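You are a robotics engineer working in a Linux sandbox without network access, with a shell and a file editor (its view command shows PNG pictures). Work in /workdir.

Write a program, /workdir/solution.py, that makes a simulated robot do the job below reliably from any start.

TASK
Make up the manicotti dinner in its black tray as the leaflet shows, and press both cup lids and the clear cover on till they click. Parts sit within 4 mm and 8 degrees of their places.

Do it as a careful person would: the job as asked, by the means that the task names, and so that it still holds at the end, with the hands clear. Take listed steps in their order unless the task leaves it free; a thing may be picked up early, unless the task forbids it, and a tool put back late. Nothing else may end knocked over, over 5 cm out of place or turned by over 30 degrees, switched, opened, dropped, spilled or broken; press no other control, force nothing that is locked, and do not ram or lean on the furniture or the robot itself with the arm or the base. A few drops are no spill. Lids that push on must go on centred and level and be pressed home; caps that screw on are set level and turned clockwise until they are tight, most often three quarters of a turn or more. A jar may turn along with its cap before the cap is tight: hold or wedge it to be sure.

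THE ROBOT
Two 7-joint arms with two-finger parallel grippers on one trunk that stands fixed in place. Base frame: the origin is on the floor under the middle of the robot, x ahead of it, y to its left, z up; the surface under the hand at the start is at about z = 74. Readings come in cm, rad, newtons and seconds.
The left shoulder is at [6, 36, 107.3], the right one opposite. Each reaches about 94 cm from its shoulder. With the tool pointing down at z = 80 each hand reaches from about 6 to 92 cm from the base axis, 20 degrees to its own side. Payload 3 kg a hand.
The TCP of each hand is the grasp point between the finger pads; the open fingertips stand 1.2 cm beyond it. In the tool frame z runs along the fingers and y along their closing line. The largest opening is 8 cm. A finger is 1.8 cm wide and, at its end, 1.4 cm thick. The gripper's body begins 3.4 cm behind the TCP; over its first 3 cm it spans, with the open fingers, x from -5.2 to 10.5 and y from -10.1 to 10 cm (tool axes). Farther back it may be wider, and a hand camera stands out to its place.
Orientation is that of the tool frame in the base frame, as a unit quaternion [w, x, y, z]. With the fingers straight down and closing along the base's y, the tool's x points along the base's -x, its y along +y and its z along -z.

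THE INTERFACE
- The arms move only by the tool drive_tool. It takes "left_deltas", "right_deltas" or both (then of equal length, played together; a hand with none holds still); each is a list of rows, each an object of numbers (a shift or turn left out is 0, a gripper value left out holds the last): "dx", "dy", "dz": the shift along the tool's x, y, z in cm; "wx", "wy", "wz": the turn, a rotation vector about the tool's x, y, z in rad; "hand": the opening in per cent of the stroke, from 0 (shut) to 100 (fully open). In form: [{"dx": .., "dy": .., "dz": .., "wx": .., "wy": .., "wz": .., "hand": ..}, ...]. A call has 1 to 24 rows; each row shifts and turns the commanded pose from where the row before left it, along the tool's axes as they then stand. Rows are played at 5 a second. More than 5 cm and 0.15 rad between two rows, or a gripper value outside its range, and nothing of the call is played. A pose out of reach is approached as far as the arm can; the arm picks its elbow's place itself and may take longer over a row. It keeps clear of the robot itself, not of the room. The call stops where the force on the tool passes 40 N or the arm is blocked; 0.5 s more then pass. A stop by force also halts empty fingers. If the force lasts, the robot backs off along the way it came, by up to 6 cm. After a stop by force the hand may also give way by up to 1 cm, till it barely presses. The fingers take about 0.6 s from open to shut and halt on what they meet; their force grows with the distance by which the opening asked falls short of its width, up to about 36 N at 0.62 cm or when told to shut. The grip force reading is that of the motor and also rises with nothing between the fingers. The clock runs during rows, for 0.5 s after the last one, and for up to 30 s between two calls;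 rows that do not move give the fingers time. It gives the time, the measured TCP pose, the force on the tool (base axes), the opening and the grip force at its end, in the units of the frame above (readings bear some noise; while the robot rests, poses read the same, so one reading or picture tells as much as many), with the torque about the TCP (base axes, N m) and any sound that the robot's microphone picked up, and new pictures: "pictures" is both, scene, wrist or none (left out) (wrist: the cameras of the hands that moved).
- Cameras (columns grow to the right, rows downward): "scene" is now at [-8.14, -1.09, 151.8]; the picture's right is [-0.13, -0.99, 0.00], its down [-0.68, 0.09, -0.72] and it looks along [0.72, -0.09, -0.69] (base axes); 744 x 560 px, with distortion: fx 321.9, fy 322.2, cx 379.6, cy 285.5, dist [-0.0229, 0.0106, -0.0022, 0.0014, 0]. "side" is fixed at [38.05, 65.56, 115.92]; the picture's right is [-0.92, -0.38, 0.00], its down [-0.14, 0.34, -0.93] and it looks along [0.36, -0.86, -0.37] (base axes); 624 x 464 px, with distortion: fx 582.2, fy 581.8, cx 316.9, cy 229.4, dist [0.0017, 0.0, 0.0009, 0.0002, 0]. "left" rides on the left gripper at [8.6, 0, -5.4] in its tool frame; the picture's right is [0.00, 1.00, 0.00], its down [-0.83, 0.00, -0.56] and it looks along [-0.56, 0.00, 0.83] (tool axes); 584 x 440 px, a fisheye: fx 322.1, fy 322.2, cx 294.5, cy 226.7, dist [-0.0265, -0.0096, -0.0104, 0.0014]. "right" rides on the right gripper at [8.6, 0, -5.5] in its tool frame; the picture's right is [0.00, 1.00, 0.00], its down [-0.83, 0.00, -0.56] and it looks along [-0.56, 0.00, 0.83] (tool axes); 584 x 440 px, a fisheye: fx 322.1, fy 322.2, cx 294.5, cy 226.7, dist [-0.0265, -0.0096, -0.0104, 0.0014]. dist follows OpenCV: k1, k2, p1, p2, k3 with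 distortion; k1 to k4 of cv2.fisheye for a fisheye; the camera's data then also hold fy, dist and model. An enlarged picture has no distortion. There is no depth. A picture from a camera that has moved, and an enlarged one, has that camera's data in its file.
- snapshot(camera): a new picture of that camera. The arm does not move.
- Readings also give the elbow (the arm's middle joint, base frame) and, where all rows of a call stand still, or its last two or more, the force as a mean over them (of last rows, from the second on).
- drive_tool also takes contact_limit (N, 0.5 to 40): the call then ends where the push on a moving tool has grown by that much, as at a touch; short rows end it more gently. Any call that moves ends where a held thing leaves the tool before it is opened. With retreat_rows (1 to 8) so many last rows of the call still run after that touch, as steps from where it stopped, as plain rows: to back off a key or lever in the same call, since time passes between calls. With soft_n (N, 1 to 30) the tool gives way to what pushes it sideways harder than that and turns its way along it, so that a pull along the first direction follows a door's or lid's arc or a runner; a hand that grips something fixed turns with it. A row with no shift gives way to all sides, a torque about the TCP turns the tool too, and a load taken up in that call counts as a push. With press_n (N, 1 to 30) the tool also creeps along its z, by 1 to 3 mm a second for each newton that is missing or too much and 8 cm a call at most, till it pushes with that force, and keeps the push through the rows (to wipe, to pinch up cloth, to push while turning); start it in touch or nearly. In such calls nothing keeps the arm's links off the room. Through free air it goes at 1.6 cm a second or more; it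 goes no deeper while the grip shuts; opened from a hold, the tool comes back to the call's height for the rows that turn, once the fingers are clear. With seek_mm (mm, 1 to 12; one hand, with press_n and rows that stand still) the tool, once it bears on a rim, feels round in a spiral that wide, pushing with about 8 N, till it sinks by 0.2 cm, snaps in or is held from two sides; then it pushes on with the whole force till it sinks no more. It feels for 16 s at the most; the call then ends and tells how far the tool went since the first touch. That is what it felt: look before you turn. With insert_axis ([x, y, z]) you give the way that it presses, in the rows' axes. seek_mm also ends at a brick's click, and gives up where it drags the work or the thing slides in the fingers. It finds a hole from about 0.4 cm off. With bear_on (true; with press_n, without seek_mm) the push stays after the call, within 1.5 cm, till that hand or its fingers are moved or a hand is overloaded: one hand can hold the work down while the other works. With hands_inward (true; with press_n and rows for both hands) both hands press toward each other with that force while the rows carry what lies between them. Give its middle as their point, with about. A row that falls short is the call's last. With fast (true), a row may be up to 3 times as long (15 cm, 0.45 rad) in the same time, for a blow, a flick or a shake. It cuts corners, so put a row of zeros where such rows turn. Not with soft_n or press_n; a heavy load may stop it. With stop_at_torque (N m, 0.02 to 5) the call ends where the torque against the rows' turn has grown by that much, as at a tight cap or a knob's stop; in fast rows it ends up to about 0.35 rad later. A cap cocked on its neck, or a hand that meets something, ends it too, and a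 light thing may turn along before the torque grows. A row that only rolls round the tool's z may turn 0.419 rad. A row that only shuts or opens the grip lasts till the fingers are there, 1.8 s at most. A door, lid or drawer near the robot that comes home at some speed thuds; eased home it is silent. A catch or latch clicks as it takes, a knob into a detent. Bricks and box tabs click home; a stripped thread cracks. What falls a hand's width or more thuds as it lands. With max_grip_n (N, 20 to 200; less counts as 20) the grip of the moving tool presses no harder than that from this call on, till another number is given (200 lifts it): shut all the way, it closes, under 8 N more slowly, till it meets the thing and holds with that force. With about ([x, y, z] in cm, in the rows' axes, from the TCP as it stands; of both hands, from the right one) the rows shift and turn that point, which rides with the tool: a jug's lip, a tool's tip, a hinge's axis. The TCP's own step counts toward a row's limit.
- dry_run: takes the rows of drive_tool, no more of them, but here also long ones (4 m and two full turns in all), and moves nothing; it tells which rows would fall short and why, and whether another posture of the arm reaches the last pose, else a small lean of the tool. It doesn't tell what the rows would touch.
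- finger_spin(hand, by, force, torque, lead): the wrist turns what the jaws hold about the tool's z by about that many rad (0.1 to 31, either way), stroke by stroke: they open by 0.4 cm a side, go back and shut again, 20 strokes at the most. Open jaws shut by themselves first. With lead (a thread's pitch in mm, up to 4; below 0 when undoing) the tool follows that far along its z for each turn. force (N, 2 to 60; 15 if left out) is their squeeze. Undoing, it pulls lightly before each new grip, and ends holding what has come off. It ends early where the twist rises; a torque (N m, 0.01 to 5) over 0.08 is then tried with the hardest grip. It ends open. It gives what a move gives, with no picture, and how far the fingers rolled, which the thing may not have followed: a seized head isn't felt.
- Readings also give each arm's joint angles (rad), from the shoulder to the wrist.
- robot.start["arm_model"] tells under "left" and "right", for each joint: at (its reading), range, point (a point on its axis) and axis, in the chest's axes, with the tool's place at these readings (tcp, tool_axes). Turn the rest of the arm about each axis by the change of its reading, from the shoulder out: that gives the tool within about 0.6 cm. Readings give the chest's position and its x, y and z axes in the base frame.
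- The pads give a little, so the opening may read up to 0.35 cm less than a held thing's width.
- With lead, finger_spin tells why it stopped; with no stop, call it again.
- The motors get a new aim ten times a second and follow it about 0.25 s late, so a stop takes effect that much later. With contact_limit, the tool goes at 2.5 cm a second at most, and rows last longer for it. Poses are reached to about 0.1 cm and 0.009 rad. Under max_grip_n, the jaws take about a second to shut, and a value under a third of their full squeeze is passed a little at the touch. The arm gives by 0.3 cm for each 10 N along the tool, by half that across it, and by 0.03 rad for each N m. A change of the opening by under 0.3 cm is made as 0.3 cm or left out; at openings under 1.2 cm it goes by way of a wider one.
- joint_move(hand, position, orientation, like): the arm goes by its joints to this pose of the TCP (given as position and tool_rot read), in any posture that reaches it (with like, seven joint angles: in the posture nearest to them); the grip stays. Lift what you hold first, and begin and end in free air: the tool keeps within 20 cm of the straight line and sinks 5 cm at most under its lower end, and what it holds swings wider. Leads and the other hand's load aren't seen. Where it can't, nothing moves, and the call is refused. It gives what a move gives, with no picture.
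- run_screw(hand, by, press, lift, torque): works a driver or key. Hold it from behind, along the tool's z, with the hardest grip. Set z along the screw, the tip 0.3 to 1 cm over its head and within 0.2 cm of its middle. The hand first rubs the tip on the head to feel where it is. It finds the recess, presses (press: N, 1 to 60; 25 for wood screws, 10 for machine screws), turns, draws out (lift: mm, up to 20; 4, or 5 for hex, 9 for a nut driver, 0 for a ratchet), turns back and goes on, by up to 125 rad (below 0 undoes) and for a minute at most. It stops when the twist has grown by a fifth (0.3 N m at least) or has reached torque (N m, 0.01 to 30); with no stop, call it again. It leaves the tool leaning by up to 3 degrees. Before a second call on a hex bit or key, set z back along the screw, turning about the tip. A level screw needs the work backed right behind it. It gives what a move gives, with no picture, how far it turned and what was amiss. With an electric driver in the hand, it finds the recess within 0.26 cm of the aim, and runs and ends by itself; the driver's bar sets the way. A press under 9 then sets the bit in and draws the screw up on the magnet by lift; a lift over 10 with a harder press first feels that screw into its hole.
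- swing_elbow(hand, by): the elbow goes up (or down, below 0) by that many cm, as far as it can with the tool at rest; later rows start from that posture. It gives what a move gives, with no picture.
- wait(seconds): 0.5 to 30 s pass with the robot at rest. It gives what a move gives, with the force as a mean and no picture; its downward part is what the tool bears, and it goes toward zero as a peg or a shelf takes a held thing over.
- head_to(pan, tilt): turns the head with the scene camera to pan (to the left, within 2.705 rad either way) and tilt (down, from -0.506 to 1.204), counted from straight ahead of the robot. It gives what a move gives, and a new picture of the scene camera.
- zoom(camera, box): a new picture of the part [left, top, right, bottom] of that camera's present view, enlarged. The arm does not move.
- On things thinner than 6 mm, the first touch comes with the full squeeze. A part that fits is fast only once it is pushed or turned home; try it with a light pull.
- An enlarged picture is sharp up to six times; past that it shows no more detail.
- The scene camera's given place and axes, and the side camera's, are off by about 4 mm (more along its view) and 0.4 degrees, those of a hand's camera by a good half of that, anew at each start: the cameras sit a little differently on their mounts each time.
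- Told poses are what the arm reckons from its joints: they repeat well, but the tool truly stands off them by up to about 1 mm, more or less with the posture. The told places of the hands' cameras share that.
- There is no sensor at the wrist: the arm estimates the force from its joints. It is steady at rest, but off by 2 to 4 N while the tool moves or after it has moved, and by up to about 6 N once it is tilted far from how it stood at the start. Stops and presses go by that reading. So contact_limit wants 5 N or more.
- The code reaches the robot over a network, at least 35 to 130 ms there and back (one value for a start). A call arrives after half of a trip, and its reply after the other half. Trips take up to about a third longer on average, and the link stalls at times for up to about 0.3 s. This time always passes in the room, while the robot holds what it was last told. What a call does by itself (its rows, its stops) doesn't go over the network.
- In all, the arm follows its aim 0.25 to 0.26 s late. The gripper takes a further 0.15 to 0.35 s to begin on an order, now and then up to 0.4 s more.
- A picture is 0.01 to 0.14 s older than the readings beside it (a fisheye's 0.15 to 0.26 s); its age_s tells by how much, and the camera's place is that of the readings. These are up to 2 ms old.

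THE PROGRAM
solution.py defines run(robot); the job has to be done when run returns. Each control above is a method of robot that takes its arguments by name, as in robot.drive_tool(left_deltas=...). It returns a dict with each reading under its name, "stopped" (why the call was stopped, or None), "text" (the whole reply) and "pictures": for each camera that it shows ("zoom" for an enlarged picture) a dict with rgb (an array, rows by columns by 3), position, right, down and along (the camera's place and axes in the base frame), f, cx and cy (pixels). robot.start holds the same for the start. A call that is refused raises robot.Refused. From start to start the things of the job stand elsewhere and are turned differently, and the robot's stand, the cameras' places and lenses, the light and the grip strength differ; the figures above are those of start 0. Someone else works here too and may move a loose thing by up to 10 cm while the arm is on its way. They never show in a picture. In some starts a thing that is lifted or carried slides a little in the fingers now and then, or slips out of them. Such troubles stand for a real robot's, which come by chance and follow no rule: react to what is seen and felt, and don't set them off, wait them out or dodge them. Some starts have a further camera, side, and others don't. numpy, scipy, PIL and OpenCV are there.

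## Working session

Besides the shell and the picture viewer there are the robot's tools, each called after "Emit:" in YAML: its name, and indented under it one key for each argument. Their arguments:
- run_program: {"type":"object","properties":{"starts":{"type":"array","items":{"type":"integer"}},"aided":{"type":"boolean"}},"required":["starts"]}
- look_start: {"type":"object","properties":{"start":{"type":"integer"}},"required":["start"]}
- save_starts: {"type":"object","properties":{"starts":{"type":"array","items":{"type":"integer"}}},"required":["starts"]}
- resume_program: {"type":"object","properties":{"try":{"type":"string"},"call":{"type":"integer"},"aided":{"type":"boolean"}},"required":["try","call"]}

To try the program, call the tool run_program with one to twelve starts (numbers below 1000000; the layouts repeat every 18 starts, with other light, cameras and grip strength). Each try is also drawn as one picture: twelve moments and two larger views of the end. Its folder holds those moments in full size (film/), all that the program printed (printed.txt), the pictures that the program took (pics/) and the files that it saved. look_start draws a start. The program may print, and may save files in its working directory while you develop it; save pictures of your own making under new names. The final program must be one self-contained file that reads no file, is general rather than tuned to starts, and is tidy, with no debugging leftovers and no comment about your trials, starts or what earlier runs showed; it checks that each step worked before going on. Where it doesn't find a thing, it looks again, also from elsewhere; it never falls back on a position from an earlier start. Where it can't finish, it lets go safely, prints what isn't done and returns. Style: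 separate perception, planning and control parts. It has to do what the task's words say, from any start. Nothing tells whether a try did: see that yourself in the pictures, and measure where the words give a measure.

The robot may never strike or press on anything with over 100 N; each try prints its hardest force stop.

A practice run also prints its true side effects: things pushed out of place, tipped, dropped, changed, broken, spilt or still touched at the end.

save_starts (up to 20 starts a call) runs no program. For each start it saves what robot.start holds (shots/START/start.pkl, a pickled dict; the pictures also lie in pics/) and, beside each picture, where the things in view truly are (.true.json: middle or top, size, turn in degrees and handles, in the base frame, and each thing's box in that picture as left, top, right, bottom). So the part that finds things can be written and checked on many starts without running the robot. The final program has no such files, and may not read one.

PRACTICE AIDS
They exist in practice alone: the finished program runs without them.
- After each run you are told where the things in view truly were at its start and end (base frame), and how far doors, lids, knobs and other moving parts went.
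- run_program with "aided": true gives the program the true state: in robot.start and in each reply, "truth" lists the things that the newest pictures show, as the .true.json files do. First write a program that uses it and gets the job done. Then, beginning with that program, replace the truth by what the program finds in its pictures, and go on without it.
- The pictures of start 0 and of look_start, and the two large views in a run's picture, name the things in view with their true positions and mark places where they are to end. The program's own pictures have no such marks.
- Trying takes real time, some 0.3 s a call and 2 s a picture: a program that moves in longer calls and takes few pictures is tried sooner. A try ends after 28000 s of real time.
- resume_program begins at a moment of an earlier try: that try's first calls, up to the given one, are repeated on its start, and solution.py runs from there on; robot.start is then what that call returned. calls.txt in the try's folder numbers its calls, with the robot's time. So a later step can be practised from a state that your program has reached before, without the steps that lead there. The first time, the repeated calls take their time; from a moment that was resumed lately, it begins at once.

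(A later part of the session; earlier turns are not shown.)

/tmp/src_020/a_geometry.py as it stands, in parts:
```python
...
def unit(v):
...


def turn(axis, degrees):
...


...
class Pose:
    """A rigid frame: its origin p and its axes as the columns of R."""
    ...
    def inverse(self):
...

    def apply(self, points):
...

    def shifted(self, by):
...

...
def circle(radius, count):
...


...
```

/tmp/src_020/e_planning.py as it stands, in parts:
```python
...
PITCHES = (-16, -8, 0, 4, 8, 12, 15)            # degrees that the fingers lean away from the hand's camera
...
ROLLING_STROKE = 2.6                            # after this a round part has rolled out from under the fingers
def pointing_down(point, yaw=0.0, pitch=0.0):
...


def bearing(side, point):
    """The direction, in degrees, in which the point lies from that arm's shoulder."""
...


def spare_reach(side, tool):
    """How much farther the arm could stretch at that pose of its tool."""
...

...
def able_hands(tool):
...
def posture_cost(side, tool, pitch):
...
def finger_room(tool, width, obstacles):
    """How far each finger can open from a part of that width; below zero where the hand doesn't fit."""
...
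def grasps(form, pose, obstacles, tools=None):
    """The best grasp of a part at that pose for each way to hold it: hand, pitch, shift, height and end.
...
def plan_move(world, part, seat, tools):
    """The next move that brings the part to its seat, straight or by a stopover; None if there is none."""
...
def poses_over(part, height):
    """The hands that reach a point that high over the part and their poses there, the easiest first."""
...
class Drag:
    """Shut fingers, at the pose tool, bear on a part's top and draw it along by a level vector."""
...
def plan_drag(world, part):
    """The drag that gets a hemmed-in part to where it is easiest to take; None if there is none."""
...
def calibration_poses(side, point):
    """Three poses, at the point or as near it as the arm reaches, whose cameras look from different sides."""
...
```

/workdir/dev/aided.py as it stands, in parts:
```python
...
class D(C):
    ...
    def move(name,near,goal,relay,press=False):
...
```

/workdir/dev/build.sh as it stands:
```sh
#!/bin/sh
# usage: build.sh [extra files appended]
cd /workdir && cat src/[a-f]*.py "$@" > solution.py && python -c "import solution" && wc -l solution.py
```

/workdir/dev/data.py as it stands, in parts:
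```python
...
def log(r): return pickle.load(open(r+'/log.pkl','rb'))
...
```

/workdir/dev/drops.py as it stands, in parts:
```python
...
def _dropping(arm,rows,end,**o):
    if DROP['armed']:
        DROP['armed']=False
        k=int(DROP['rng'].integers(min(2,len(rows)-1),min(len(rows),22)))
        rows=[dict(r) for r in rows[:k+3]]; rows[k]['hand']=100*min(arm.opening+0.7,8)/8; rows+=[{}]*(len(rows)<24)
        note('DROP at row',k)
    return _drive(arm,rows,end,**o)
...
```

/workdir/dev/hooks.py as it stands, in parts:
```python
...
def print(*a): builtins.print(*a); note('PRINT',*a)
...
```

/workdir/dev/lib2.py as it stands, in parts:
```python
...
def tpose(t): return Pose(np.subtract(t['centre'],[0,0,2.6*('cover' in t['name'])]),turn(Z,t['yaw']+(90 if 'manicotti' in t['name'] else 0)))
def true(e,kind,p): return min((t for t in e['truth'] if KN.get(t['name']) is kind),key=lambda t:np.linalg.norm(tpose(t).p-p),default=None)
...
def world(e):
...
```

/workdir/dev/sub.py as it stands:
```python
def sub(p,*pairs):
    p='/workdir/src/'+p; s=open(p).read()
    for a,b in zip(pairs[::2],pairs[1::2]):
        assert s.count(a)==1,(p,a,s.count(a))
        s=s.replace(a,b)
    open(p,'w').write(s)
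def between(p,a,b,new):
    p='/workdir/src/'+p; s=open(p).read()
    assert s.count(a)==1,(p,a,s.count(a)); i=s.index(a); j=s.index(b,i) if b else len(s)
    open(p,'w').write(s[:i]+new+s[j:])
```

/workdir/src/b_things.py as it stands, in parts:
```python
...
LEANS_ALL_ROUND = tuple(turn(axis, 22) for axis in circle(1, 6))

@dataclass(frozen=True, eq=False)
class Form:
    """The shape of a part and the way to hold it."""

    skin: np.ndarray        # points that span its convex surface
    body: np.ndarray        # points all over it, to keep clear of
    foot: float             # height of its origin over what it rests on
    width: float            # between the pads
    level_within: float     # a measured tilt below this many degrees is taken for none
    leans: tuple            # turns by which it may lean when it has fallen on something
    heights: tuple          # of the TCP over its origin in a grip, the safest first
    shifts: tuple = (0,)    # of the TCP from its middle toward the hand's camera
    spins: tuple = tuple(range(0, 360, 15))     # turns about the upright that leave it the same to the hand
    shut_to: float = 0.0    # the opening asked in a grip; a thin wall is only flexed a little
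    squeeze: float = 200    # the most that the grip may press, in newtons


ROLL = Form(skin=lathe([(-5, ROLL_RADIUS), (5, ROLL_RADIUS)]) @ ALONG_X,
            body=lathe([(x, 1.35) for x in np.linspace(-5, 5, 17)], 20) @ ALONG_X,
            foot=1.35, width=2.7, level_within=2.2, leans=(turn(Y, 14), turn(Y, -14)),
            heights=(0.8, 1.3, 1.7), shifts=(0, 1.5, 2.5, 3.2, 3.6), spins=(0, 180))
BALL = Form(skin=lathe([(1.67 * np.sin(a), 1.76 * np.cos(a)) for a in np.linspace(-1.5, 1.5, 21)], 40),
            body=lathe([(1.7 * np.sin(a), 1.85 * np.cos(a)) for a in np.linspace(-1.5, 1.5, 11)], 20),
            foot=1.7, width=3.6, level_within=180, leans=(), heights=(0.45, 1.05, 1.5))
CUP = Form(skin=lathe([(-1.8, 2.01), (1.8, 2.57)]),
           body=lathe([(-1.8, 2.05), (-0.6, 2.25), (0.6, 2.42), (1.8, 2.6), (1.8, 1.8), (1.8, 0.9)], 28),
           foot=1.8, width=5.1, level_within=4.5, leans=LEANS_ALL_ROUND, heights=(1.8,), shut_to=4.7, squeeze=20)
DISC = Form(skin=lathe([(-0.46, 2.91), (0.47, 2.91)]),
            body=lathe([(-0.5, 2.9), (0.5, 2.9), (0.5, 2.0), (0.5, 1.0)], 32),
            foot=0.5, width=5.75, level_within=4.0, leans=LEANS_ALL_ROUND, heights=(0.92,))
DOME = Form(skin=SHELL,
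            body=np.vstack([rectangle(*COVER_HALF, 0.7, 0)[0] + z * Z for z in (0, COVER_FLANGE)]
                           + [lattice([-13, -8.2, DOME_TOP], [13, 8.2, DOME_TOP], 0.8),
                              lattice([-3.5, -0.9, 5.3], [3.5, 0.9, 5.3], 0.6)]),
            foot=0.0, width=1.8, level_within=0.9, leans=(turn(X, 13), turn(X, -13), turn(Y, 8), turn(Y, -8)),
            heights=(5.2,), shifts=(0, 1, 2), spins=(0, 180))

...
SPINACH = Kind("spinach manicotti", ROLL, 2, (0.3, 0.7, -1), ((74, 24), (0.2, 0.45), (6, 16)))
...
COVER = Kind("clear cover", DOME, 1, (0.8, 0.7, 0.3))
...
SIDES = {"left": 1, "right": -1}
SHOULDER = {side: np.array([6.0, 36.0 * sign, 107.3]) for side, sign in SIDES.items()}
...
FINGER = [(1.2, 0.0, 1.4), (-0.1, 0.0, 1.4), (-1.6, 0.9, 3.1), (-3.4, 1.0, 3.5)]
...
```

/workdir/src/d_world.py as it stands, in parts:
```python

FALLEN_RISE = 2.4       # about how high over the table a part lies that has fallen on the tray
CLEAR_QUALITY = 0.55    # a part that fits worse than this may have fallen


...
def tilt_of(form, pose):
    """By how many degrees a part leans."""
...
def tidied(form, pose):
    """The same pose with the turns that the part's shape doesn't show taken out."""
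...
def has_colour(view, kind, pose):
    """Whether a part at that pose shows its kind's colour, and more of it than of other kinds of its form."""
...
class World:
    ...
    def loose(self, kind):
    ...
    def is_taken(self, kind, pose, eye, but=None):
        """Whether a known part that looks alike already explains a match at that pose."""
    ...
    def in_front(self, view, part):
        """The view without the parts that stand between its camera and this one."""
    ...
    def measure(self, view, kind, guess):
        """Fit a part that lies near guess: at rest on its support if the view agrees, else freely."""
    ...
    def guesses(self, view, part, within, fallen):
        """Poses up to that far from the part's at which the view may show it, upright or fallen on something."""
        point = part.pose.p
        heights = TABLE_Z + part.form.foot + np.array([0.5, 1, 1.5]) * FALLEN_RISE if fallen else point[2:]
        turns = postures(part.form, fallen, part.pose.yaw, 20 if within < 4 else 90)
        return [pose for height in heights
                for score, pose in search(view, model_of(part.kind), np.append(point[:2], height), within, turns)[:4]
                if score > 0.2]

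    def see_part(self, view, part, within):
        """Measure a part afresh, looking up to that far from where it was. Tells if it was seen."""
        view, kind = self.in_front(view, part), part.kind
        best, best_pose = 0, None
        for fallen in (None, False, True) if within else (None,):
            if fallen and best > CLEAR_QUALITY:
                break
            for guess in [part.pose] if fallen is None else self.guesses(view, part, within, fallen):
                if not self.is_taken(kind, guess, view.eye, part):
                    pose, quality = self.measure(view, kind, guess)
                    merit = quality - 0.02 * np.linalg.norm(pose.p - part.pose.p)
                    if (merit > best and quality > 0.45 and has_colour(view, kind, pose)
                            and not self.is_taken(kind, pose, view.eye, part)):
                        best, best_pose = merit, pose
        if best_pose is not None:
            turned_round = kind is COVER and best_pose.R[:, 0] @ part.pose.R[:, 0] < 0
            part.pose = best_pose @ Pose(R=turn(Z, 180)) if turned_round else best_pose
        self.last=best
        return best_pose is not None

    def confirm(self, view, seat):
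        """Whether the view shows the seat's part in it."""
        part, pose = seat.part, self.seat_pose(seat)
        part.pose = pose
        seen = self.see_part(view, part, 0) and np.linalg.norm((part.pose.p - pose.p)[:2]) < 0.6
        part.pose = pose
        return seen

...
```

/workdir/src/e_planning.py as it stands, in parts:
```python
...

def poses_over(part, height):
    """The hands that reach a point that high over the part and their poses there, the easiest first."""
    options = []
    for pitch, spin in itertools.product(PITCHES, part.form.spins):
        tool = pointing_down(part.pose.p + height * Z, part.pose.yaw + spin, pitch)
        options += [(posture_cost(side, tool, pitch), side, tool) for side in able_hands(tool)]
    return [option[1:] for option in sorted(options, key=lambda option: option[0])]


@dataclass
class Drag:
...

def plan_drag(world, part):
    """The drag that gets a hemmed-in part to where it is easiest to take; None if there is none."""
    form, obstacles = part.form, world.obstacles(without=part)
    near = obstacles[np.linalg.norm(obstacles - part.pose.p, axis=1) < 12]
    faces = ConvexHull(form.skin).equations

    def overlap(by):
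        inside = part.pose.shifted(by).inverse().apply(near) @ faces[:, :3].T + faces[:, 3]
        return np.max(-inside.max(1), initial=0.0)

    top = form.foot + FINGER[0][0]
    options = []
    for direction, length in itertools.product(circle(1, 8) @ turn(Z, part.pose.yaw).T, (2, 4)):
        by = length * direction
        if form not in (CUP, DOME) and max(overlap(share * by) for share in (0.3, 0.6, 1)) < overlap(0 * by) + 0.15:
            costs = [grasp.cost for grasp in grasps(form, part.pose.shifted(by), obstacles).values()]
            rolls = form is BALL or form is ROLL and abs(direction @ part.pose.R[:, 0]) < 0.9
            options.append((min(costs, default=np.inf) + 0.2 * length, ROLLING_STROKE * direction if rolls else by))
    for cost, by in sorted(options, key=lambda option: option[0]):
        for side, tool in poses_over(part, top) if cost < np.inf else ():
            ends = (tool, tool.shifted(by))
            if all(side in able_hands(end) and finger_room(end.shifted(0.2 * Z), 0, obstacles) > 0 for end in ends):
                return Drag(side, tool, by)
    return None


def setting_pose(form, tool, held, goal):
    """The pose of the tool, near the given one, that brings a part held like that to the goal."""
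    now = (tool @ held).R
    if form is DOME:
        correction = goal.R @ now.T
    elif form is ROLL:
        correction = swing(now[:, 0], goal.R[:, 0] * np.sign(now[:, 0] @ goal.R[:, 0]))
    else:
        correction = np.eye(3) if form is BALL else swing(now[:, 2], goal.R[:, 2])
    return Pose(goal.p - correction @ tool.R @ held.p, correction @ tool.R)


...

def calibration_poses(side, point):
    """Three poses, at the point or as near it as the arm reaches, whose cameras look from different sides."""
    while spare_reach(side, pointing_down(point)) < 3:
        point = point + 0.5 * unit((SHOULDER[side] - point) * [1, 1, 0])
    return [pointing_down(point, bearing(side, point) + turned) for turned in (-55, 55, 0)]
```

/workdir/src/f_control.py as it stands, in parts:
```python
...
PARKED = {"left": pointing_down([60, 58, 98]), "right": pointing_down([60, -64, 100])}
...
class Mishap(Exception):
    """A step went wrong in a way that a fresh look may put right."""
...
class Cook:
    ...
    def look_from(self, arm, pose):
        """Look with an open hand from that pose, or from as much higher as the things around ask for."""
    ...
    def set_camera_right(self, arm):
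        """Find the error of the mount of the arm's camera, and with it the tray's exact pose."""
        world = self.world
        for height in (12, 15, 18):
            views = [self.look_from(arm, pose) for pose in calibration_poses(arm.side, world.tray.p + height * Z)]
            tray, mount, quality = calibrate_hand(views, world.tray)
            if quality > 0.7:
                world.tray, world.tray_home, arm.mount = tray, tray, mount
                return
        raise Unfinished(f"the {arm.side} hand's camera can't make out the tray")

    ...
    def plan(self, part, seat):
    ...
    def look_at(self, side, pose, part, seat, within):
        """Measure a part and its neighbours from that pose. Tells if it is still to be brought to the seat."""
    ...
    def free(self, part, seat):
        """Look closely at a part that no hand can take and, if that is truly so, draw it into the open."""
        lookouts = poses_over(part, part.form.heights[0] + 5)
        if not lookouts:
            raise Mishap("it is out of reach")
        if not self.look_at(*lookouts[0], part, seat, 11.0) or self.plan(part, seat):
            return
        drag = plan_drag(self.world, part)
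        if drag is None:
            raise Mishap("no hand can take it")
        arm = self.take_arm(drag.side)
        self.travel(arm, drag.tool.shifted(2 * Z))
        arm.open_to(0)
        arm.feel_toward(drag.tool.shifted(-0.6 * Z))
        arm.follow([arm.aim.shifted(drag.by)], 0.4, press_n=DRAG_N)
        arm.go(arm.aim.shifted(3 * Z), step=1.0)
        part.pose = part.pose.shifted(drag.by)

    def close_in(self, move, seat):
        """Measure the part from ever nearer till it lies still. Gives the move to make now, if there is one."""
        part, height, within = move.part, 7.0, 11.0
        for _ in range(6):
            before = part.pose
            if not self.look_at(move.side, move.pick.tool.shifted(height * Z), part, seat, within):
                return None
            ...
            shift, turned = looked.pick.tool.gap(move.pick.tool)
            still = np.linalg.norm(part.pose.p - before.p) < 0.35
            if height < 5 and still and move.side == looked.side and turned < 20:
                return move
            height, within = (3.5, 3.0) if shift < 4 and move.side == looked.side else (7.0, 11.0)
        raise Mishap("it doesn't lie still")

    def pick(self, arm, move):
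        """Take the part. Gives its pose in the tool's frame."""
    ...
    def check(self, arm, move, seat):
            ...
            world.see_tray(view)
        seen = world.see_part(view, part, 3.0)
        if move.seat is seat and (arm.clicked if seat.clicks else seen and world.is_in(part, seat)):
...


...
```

```bash
cd /workdir && cat > /tmp/p1.py <<'EOF'
exec(open('/workdir/dev/sub.py').read())
sub('b_things.py',
"""    leans: tuple            # turns""","""    sure_fit: float         # with less of its outline found, it may lie otherwise than it seems
    leans: tuple            # turns""",
"foot=1.35, width=2.7, level_within=2.2, leans","foot=1.35, width=2.7, level_within=2.2, sure_fit=0.68, leans",
"foot=1.7, width=3.6, level_within=180, leans=(),","foot=1.7, width=3.6, level_within=180, sure_fit=0.55, leans=(),",
"foot=1.8, width=5.1, level_within=4.5, leans=LEANS_ALL_ROUND, heights=(1.8,), shut_to=4.7, squeeze=20)",
"foot=1.8, width=5.1, level_within=4.5, sure_fit=0.6, leans=LEANS_ALL_ROUND,\n           heights=(1.8,), shut_to=4.7, squeeze=20)",
"level_within=4.0, leans","level_within=4.0, sure_fit=0.86, leans",
"""foot=0.0, width=1.8, level_within=0.9, leans=(turn(X, 13), turn(X, -13), turn(Y, 8), turn(Y, -8)),
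""","""foot=0.0, width=1.8, level_within=0.9, sure_fit=0.72,
            leans=(turn(X, 13), turn(X, -13), turn(Y, 8), turn(Y, -8)),
""")
sub('d_world.py',"CLEAR_QUALITY = 0.55    # a part that fits worse than this may have fallen\n",
"NEARBY, FAR_OFF = 3.0, 11.0     # how far from its last place a part is looked for\n",
"FALLEN_RISE = 2.4       # about","FALLEN_RISE = 2.4               # about",
"20 if within < 4 else 90","90 if within > NEARBY else 20")
between('d_world.py',"    def see_part(self","    def confirm(",'''    def best_fit(self, view, part, guesses):
        """The merit and the pose of the best believable fit of a part from these guesses."""
        best, kind = (0, None), part.kind
        for guess in guesses:
            if not self.is_taken(kind, guess, view.eye, part):
                pose, quality = self.measure(view, kind, guess)
                if tilt_of(part.form, pose) > part.form.level_within:
                    pose, quality = self.measure(view, kind, pose)
                merit = quality - 0.015 * np.linalg.norm(pose.p - part.pose.p)
                if (merit > best[0] and quality > 0.45 and has_colour(view, kind, pose)
                        and not self.is_taken(kind, pose, view.eye, part)):
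                    best = merit, pose
        return best

    def see_part(self, view, part, within):
        """Measure a part afresh, looking up to that far from where it was. Tells if it was seen."""
        view = self.in_front(view, part)
        merit, pose = self.best_fit(view, part, [part.pose] + self.guesses(view, part, within, False))
        for reach, fallen in ((FAR_OFF, False), (within, True)):
            if within and merit < part.form.sure_fit:
                merit, pose = max((merit, pose), self.best_fit(view, part, self.guesses(view, part, reach, fallen)),
                                  key=lambda result: result[0])
        if pose is not None:
            turned_round = part.kind is COVER and pose.R[:, 0] @ part.pose.R[:, 0] < 0
            part.pose = pose @ Pose(R=turn(Z, 180)) if turned_round else pose
        return pose is not None

''')
sub('d_world.py',"""        return [pose for height in heights
                for score""","""        return [pose for height in heights if within
                for score""")
between('e_planning.py',"def poses_over(","@dataclass\nclass Drag",'''def poses_over(part, height):
    """The hands that reach a point that high over the part and their poses there, the easiest first."""
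    options = []
    for pitch, shift, spin in itertools.product(PITCHES, part.form.shifts, part.form.spins):
        tool = part.pose @ pointing_down(height * Z - shift * turn(Z, spin)[:, 0], spin, pitch)
        options += [(posture_cost(side, tool, pitch) + 0.12 * shift, side, tool) for side in able_hands(tool)]
    return [option[1:] for option in sorted(options, key=lambda option: option[0])]


''')
between('e_planning.py',"def plan_drag(","def setting_pose",'''def plan_drag(world, part):
    """The drag that gets a hemmed-in part to where it is easiest to take; None if there is none."""
    form, obstacles = part.form, world.obstacles(without=part)
    faces = ConvexHull(form.skin).equations

    def overlap(by):
        near = part.pose.shifted(by).inverse().apply(obstacles)
        near = near[np.linalg.norm(near, axis=1) < 6]
        return np.max(-(near @ faces[:, :3].T + faces[:, 3]).max(1), initial=0.0)

    options = []
    for direction in circle(1, 8) @ turn(Z, part.pose.yaw).T if form not in (CUP, DOME) else ():
        rolls = form is BALL or form is ROLL and abs(direction @ part.pose.R[:, 0]) < 0.9
        for length in range(2, 6 if rolls else 20, 2):
            if max(overlap(gone * direction) for gone in (length - 1, length)) > overlap(0 * X) + 0.25:
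                break
            costs = [grasp.cost for grasp in grasps(form, part.pose.shifted(length * direction), obstacles).values()]
            stroke = ROLLING_STROKE if rolls else length
            options.append((min(costs, default=np.inf) + 0.2 * length, stroke * direction))
    for cost, by in sorted(options, key=lambda option: option[0]):
        for side, tool in poses_over(part, form.foot + FINGER[0][0]) if cost < np.inf else ():
            path = [tool.shifted(share * by + 0.2 * Z) for share in np.linspace(0, 1, 8)]
            if all(side in able_hands(pose) and finger_room(pose, 0, obstacles) > 0 for pose in path):
                return Drag(side, tool, by)
    return None


''')
between('e_planning.py',"def calibration_poses(",None,'''def lookout(side, point, turned=0):
    """A pose over the point, or as near it as the arm reaches, turned so far from the way the arm points."""
    while spare_reach(side, pointing_down(point)) < 3:
        point = point + 0.5 * unit((SHOULDER[side] - point) * [1, 1, 0])
    return pointing_down(point, bearing(side, point) + turned)
''')
sub('f_control.py',
"views = [self.look_from(arm, pose) for pose in calibration_poses(arm.side, world.tray.p + height * Z)]",
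"views = [self.look_from(arm, lookout(arm.side, world.tray.p + height * Z, turned))\n                     for turned in (-55, 55, 0)]",
"""        lookouts = poses_over(part, part.form.heights[0] + 5)
        if not lookouts:
            raise Mishap("it is out of reach")
        if not self.look_at(*lookouts[0], part, seat, 11.0) or self.plan(part, seat):
            return
""","""        side = min(SIDES, key=lambda side: np.linalg.norm(part.pose.p - SHOULDER[side]))
        for height, within in ((8, FAR_OFF), (5, NEARBY)):
            pose = lookout(side, part.pose.p + (part.form.heights[0] + height) * Z)
            if not self.look_at(side, pose, part, seat, within) or self.plan(part, seat):
                return
""",
"part, height, within = move.part, 7.0, 11.0","part, height, within = move.part, 7.0, FAR_OFF",
"(3.5, 3.0) if shift < 4 and move.side == looked.side else (7.0, 11.0)","(3.5, NEARBY) if shift < 4 and move.side == looked.side else (7.0, FAR_OFF)",
"seen = world.see_part(view, part, 3.0)","seen = world.see_part(view, part, NEARBY)",
"""            still = np.linalg.norm(part.pose.p - before.p) < 0.35
""","""            still = np.linalg.norm(part.pose.p - before.p) < 0.35 and abs(tilt_of(part.form, part.pose) - tilt_of(part.form, before)) < 5
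""")
EOF
python /tmp/p1.py && cat > /tmp/a5.py <<'EOF'
exec(open('/workdir/dev/lib2.py').read())
L=log('/workdir/runs/020_start37'); e=[e for e in L if e['tag']=='survey'][-1]; W=world(e)
for p in W.parts:
    t=true(e,p.kind,p.pose.p); 
    if p in W.loose(p.kind): p.pose=tidied(p.form,tpose(t)) if p.kind is not COVER else p.pose
W.board=W.board.shifted(-2*X); print(W.board.p,W.board.yaw)
p=W.loose(SPINACH)[0]; seat=W.seats[2]; print(p.pose.p); t=time.time(); m=plan_move(W,p,seat,PARKED); print(time.time()-t,m and (m.side,m.seat.name,m.cost,m.pick.tool.p-p.pose.p,m.pick.room))
t=time.time(); d=plan_drag(W,p); print(time.time()-t,d and (d.side,d.tool.p,d.by))
EOF
OPENBLAS_NUM_THREADS=1 timeout 200 python /tmp/a5.py; OPENBLAS_NUM_THREADS=1 timeout 500 python dev/reg_near.py '020*,016_start33,016_start19' | cut -c1-170
```

```text
[76.72 15.34 74.  ] -0.3803853541683888
[82.   2.5 75.4]
0.03820157051086426 None
0.2898423671722412 ('left', array([80.5 ,  2.5 , 77.95]), array([-12.,   0.,   0.]))
016_start33 83 close_in clear cover True [ 77.67 -44.24  74.01] err [2.77 0.26 0.01] tilt 0.0/0 q0.62 7.4s
020_start34 97 free cup lid True [ 74.15 -23.42  78.19] err [-0.05 -0.02 -0.01] tilt 7.5/9 q0.99 0.1s
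020_start34 102 free cup lid True [ 74.15 -23.44  78.24] err [-0.05 -0.04  0.04] tilt 7.7/9 q1.00 0.1s
020_start34 103 close_in cup lid True [ 74.12 -23.43  78.41] err [-0.08 -0.03  0.21] tilt 9.9/9 q0.98 0.1s
020_start34 104 close_in cup lid True [ 74.14 -23.42  78.35] err [-0.06 -0.02  0.15] tilt 9.3/9 q1.00 0.1s
020_start35 75 check pesto cup True [ 73.29 -23.49  76.75] err [-0.11  0.01  0.15] tilt 13.5/13 q0.77 0.1s
020_start35 76 close_in pesto cup True [ 73.29 -23.53  76.88] err [-0.11 -0.03  0.28] tilt 13.1/13 q0.85 0.1s
020_start35 77 close_in pesto cup True [ 73.33 -23.51  76.77] err [-0.07 -0.01  0.17] tilt 13.2/13 q0.80 0.1s
020_start35 100 free cup lid True [ 67.03 -19.39  76.03] err [0.13 0.01 0.03] tilt 32.2/34 q1.00 0.1s
020_start35 101 close_in cup lid True [ 66.86 -19.38  76.29] err [-0.04  0.02  0.29] tilt 23.3/34 q0.99 0.1s
020_start35 102 close_in cup lid True [ 66.95 -19.38  76.16] err [0.05 0.02 0.16] tilt 27.9/34 q0.98 0.1s
020_start36 98 close_in cup lid True [ 64.39 -24.04  74.92] err [ 0.09 -0.04  0.02] tilt 6.2/9 q1.00 0.1s
020_start36 99 close_in cup lid True [ 64.39 -24.03  74.88] err [ 0.09 -0.03 -0.02] tilt 9.8/9 q1.00 0.1s
020_start38 43 close_in spinach manicotti True [83.43 22.37 76.53] err [ 0.93  0.87 -0.07] tilt 0.0/174 q0.74 1.1s
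020_start39 104 close_in clear cover False [ 70.99 -43.7   74.03] err [2.59 5.   0.03] tilt 0.0/0 q0.10 6.4s
('cheese manicotti', 'out') 57 sd [0.06 0.06 0.01] max [0.27 0.14 0.06] q [0.93 0.95 0.98]
('cheese manicotti', 'tray') 35 sd [0.07 0.04 0.03] max [0.2  0.09 0.09] q [0.77 0.86 0.97]
('clear cover', 'out') 21 sd [0.06 0.03 0.01] max [0.11 0.08 0.04] q [0.86 0.87 0.9 ]
('clear cover', 'tray') 3 sd [0.03 0.02 0.01] max [0.05 0.06 0.04] q [0.77 0.78 0.84]
('cup lid', 'out') 33 sd [0.06 0.03 0.06] max [0.13 0.08 0.29] q [0.95 0.96 0.98]
('cup lid', 'tray') 18 sd [0.07 0.04 0.05] max [0.16 0.07 0.21] q [0.88 0.97 1.  ]
('marinara cup', 'out') 17 sd [0.04 0.06 0.01] max [0.1  0.11 0.03] q [0.78 0.79 0.87]
('marinara cup', 'tray') 6 sd [0.06 0.04 0.02] max [0.09 0.07 0.07] q [0.65 0.69 0.77]
('meatball', 'out') 47 sd [0.05 0.06 0.01] max [0.15 0.15 0.03] q [0.82 0.89 0.96]
('meatball', 'tray') 36 sd [0.07 0.06 0.05] max [0.17 0.18 0.1 ] q [0.6  0.68 0.8 ]
('pesto cup', 'out') 18 sd [0.06 0.04 0.01] max [0.13 0.09 0.02] q [0.67 0.74 0.82]
('pesto cup', 'tray') 10 sd [0.06 0.04 0.08] max [0.14 0.08 0.28] q [0.77 0.78 0.84]
('spinach manicotti', 'out') 42 sd [0.14 0.15 0.01] max [0.93 0.87 0.1 ] q [0.74 0.83 0.88]
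('spinach manicotti', 'tray') 54 sd [0.06 0.05 0.03] max [0.15 0.1  0.1 ] q [0.81 0.84 0.91]
94s
```

```bash
cd /workdir && cat > /tmp/p2.py <<'EOF'
exec(open('/workdir/dev/sub.py').read())
sub('f_control.py',""" < 0.35 and abs(tilt_of(part.form, part.pose) - tilt_of(part.form, before)) < 5
""",""" < 0.35
""")
EOF
python /tmp/p2.py; sed -n 148,160p runs/020_start37/calls.txt | cut -c1-140; dev/build.sh dev/hooks.py
```

```text
148 232.7 s drive_tool
149 235.6 s drive_tool
150 236.8 s drive_tool
151 240.7 s drive_tool
152 242.3 s drive_tool
153 243.3 s head_to
154 243.4 s zoom
155 243.4 s zoom
156 243.5 s zoom
157 249.4 s head_to
158 249.5 s zoom
159 249.5 s zoom
160 249.6 s zoom
1720 solution.py
```

Emit:
resume_program:
  try: "020_start37"
  call: 153
  aided: true

```text
start 37: the program ran to its end; ended at 670 s after 278 calls; force stops 0; side effects: none; picture: runs/021_start37/film.png
truly, at the start (base frame, cm): frozen cheese manicotti middle [83.8, 22.9, 76.6], turned -87.0 degrees; frozen spinach manicotti middle [83.7, 12.5, 76.6], turned -94.0 degrees; frozen cheese manicotti middle [83.8, 17.7, 76.6], turned -88.0 degrees; frozen spinach manicotti middle [83.7, 7.3, 76.6], turned -92.0 degrees; frozen meatball middle [72.5, 22.0, 76.9], turned -90.0 degrees; frozen meatball middle [73.0, 15.2, 76.9], turned -40.0 degrees; frozen meatball middle [72.4, 8.4, 76.9], turned 10.0 degrees; marinara portion cup middle [64.2, 20.0, 77.0], turned -90.0 degrees; pesto portion cup middle [64.1, 10.4, 77.0], turned -90.0 degrees; portion cup lid middle [62.0, -10.5, 74.5], turned -107.0 degrees; portion cup lid middle [63.3, -18.9, 74.5], turned -83.0 degrees; dome cover middle [85.0, -42.8, 76.6], turned -7.0 degrees; dinner tray middle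 [77.6, -14.0, 75.3], turned -90.0 degrees; prep board middle [75.9, 15.2, 74.6], turned -90.0 degrees
truly, at the end (base frame, cm): frozen cheese manicotti middle [80.3, -3.7, 75.8], turned -90.0 degrees; frozen spinach manicotti middle [80.2, -8.4, 75.8], turned -90.0 degrees; frozen cheese manicotti middle [80.2, -12.9, 75.8], turned -90.0 degrees; frozen spinach manicotti middle [80.2, -17.5, 75.8], turned -90.0 degrees; frozen meatball middle [72.3, -4.5, 76.1], turned -105.0 degrees; frozen meatball middle [72.3, -10.6, 76.1], turned -56.0 degrees; frozen meatball middle [72.3, -16.7, 76.1], turned 10.0 degrees; marinara portion cup middle [81.9, -23.4, 76.2], turned -105.0 degrees; pesto portion cup middle [73.7, -23.4, 76.2], turned -75.0 degrees; portion cup lid middle [73.7, -23.4, 77.9], turned -107.0 degrees; portion cup lid middle [81.9, -23.4, 77.9], turned -84.0 degrees; dome cover middle [77.7, -14.0, 78.6], turned -90.0 degrees
The dinner is made up; lids and cover clicked home.
```

```bash
cd /workdir && sed -n 1,60p runs/021_start37/out.txt | cut -c1-200 | grep -v calibrate | head -50
```

```text
[28 287s]   loose clear cover [ 85.08 -42.85  74.  ] ERR [ 0.08 -0.05  0.  ] yaw 0.2 tilt 0.0/0 
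[28 287s]   loose cup lid [ 63.27 -18.83  74.5 ] ERR [-0.03  0.07  0.  ] yaw 0.0 tilt 0.0/0 
[28 287s]   loose cup lid [ 62.01 -10.43  74.5 ] ERR [0.01 0.07 0.  ] yaw 0.0 tilt 0.0/0 
[28 287s]   loose marinara cup [64.28 19.99 77.  ] ERR [ 0.08 -0.01  0.  ] yaw 0.0 tilt 0.0/0 
[28 287s]   loose pesto cup [64.2 10.4 77. ] ERR [ 0.1 -0.   0. ] yaw 0.0 tilt 0.0/0 
[28 287s]   loose spinach manicotti [ 80.17 -17.6   75.75] ERR [ 0.07 -0.   -0.05] yaw -0.2 tilt 0.0/0 
[28 287s]   loose spinach manicotti [82.11  2.47 75.35] ERR [ 0.11 -0.03 -0.05] yaw -0.4 tilt 0.0/90 
```

```bash
cd /workdir && grep -v calibrate runs/021_start37/out.txt | sed -n 8,75p | cut -c1-190 | grep -v " tray \|loose"
```

```text
[31 297s]   see close_in 14 spinach manicotti 11.0 True [ 80.22 -17.56  75.76] -0 moved [0.05 0.05 0.01] ERR [ 0.12  0.04 -0.04] yaw -0.2 tilt 0.0/0 
[34 300s]   see close_in 15 cheese manicotti 11.0 True [ 80.2  -12.96  75.76] -0 moved [-0.02 -0.03  0.  ] ERR [ 0.   -0.06 -0.04] yaw -0.1 tilt 0.0/0 
[38 309s]   see free 16 spinach manicotti 11.0 True [81.95  2.45 75.34] 0 moved [-0.16 -0.02 -0.01] ERR [-0.05 -0.05 -0.06] yaw 0.3 tilt 0.0/90 
[41 311s]   see free 17 spinach manicotti 3.0 True [82.    2.4  75.34] 0 moved [ 0.04 -0.05 -0.01] ERR [-0.   -0.1  -0.06] yaw 0.2 tilt 0.0/90 
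[41 311s] DRAG spinach manicotti [82.    2.4  75.34] ('left', array([80.5 ,  2.39, 77.89]), array([-12.  ,  -0.05,   0.  ]))
[44 318s]    drive_tool {'contact_limit': 5} [80.46, 2.43, 78.04] [-1.1, -0.2, 2.4] stopped in row 8 (left hand): the force on the tool changed by as much as was asked; the c []
[44 318s]   felt [-0.04  0.04  0.75] 0.12 [-1.1, -0.2, 2.4]
[52 337s]   see close_in 18 spinach manicotti 11.0 True [70.83  2.44 75.34] 0 moved [0.84 0.09 0.01] ERR [ 0.03  0.04 -0.06] yaw 0.1 tilt 0.0/90 
[55 340s]   see close_in 19 spinach manicotti 3.0 True [70.85  2.46 75.34] 0 moved [ 0.01  0.01 -0.01] ERR [ 0.05  0.06 -0.06] yaw 0.2 tilt 0.0/90 
[55 340s] MOVE spinach manicotti right -> slot 2 cost 5.7 | [67.25  2.45 76.64] yaw 0 pitch 0 room 1.76 reach 7.6 | [76.65 -8.39 77.05] yaw 0 pitch 0 room 0.53 reach 4.2
[58 346s]   felt [ 0.03 -0.02  0.11] 0.25 [-0.7, 0.8, 0.1]
[59 347s]   gripped 2.6 37.7 [ 0.02 -0.01  0.08]
[62 352s]   held 20 [-0.08 -0.03  0.17] 0.3 q0.84 ERR [ 0.12  0.02 -0.04] yaw 35.1 tilt 0.1/90 
[64 356s]    drive_tool {'contact_limit': 5} [76.59, -8.37, 77.12] [-0.4, -0.5, 1.4] stopped in row 9 (right hand): the force on the tool changed by as much as was asked; the  []
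[64 356s]   felt [ 0.04 -0.01  0.15] 0.13 [-0.4, -0.5, 1.4]
[70 362s]   see check 21 spinach manicotti 3.0 True [80.11 -8.38 75.77] 0 moved [-0.13  0.01  0.01] ERR [ 0.01  0.02 -0.03] yaw 1.2 tilt 0.0/90 
[70 362s]   checked True off [-0.13  0.01  0.01] click False
[74 370s]   see close_in 22 cheese manicotti 11.0 True [83.79 22.88 76.55] 3 moved [-0.18  0.   -0.  ] ERR [-0.01 -0.02 -0.05] yaw -0.2 tilt 0.0/0 
[77 372s]   see close_in 23 cheese manicotti 3.0 True [83.82 22.87 76.55] 3 moved [ 0.03 -0.    0.  ] ERR [ 0.02 -0.03 -0.05] yaw -0.2 tilt 0.0/0 
[77 372s] MOVE cheese manicotti left -> slot 1 cost 2.4 | [80.22 22.7  77.45] yaw 3 pitch 12 room 2.00 reach 8.3 | [76.63 -3.8  76.66] yaw 0 pitch 12 room 0.45 reach 2.2
[80 378s]   felt [ 0.05 -0.01 -0.  ] 0.19 [-1.1, 0.2, 1.3]
[81 380s]   gripped 2.62 38.3 [ 0.04  0.   -0.  ]
[84 386s]   held 24 [0.06 0.   0.03] 0.3 q0.86 ERR [ 0.02 -0.   -0.02] yaw -0.3 tilt 0.1/0 
[86 390s]    drive_tool {'contact_limit': 5} [76.71, -3.83, 76.66] [-1.6, 0.0, 1.4] stopped in row 9 (left hand): the force on the tool changed by as much as was asked; the c []
[86 390s]   felt [ 0.08 -0.01  0.23] 0.08 [-1.6, 0.0, 1.4]
[92 395s]   see check 25 cheese manicotti 3.0 True [80.29 -3.8  75.72] -0 moved [ 0.06 -0.01  0.02] ERR [ 0.09 -0.1  -0.08] yaw -0.1 tilt 0.0/0 
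[92 395s]   checked True off [ 0.06 -0.01  0.02] click False
[96 406s]   see close_in 26 meatball 11.0 True [72.48  8.37 76.9 ] 0 moved [-0.11 -0.03  0.  ] ERR [ 0.08 -0.03 -0.  ] yaw 0.0 tilt 0.0/0 
[99 409s]   see close_in 27 meatball 3.0 True [72.49  8.39 76.89] 0 moved [ 0.02  0.01 -0.01] ERR [ 0.09 -0.01 -0.01] yaw 0.0 tilt 0.0/0 
[99 409s] MOVE meatball right -> round pocket 3 cost 0.5 | [72.49  8.39 77.41] yaw 15 pitch 8 room 2.00 reach 2.6 | [ 72.25 -16.8   76.58] yaw 15 pitch 8 room 2.00 reach 13.4
[102 414s]   felt [ 0.1  -0.01  0.08] 0.30 [0.3, 1.5, -0.7]
[103 416s]   gripped 3.52 37.7 [ 0.08 -0.03  0.03]
[106 422s]   held 28 [ 0.08 -0.04  0.03] 0.0 q0.72 ERR [ 0.11 -0.04 -0.04] yaw 0.0 tilt 0.0/0 
[108 425s]    drive_tool {'contact_limit': 5} [72.4, -16.67, 76.65] [0.3, 1.0, 0.9] stopped in row 9 (right hand): the force on the tool changed by as much as was asked; the  []
[108 425s]   felt [ 0.08 -0.02  0.21] 0.31 [0.3, 1.0, 0.9]
[114 431s]   see check 29 meatball 3.0 True [ 72.32 -16.64  76.1 ] 0 moved [ 0.07  0.07 -0.02] ERR [ 0.02  0.06 -0.  ] yaw 0.0 tilt 0.0/0 
[114 431s]   checked True off [ 0.07  0.07 -0.02] click False
[118 439s]   see close_in 30 meatball 11.0 True [73.03 15.07 76.89] 0 moved [-0.03 -0.15 -0.01] ERR [ 0.03 -0.13 -0.01] yaw 0.0 tilt 0.0/0 
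[121 442s]   see close_in 31 meatball 3.0 True [73.05 15.08 76.89] 0 moved [ 0.02  0.01 -0.  ] ERR [ 0.05 -0.12 -0.01] yaw 0.0 tilt 0.0/0 
[121 442s] MOVE meatball left -> round pocket 2 cost 0.7 | [73.05 15.08 77.44] yaw -15 pitch 12 room 1.69 reach 13.5 | [ 72.24 -10.61  76.67] yaw -30 pitch 12 room 0.92 reach 2.8
[124 447s]   felt [-0.01  0.03 -0.01] 0.11 [-1.4, -1.8, 0.6]
[125 448s]   gripped 3.55 37.7 [-0.02  0.01 -0.  ]
[128 454s]   held 32 [ 0.01  0.01 -0.05] 0.0 q0.94 ERR [-0.07 -0.01  0.  ] yaw 0.0 tilt 0.0/0 
[130 458s]    drive_tool {'contact_limit': 5} [72.23, -10.71, 76.65] [-0.6, -0.1, 2.2] stopped in row 9 (left hand): the force on the tool changed by as much as was asked; the c []
[130 458s]   felt [-0.02 -0.02  0.31] 0.36 [-0.6, -0.1, 2.2]
[136 463s]   see check 33 meatball 3.0 True [ 72.22 -10.67  76.06] 0 moved [-0.02  0.03 -0.01] ERR [-0.08  0.03 -0.04] yaw 0.0 tilt 0.0/0 
[136 463s]   checked True off [-0.02  0.03 -0.01] click False
[139 467s]   see close_in 34 meatball 11.0 True [72.47 21.95 76.89] 0 moved [-0.01  0.02 -0.  ] ERR [-0.03 -0.05 -0.01] yaw 0.0 tilt 0.0/0 
[142 470s]   see close_in 35 meatball 3.0 True [72.47 21.94 76.9 ] 0 moved [-0.   -0.01  0.01] ERR [-0.03 -0.06 -0.  ] yaw 0.0 tilt 0.0/0 
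[142 470s] MOVE meatball left -> round pocket 1 cost 0.2 | [72.47 21.94 77.35] yaw -15 pitch 0 room 2.00 reach 12.1 | [72.23 -4.6  76.51] yaw -30 pitch 0 room 0.86 reach 2.3
[145 475s]   felt [ 0.01 -0.06 -0.05] 0.37 [-0.3, 1.0, 1.2]
[146 477s]   gripped 3.52 37.9 [ 0.01 -0.05 -0.04]
[149 483s]   held 36 [ 0.07  0.02 -0.05] 0.0 q0.93 ERR [-0.03 -0.05 -0.04] yaw 0.0 tilt 0.0/0 
[151 486s]    drive_tool {'contact_limit': 5} [72.32, -4.62, 76.58] [-1.1, 0.1, 0.1] stopped in row 9 (left hand): the force on the tool changed by as much as was asked; the c []
```

```bash
cd /workdir && sed -i 's/min(len(rows),22)/min(len(rows),16)/; s/^ODDS=.*/ODDS={"cheese manicotti":0.2,"spinach manicotti":0.2,"meatball":0.1,"marinara cup":0.8,"pesto cup":0.8,"cup lid":0.3,"clear cover":0.9}/; s/^SEED=0/SEED=1/' dev/drops.py && dev/build.sh dev/hooks.py dev/drops.py
```

```text
1739 solution.py
```

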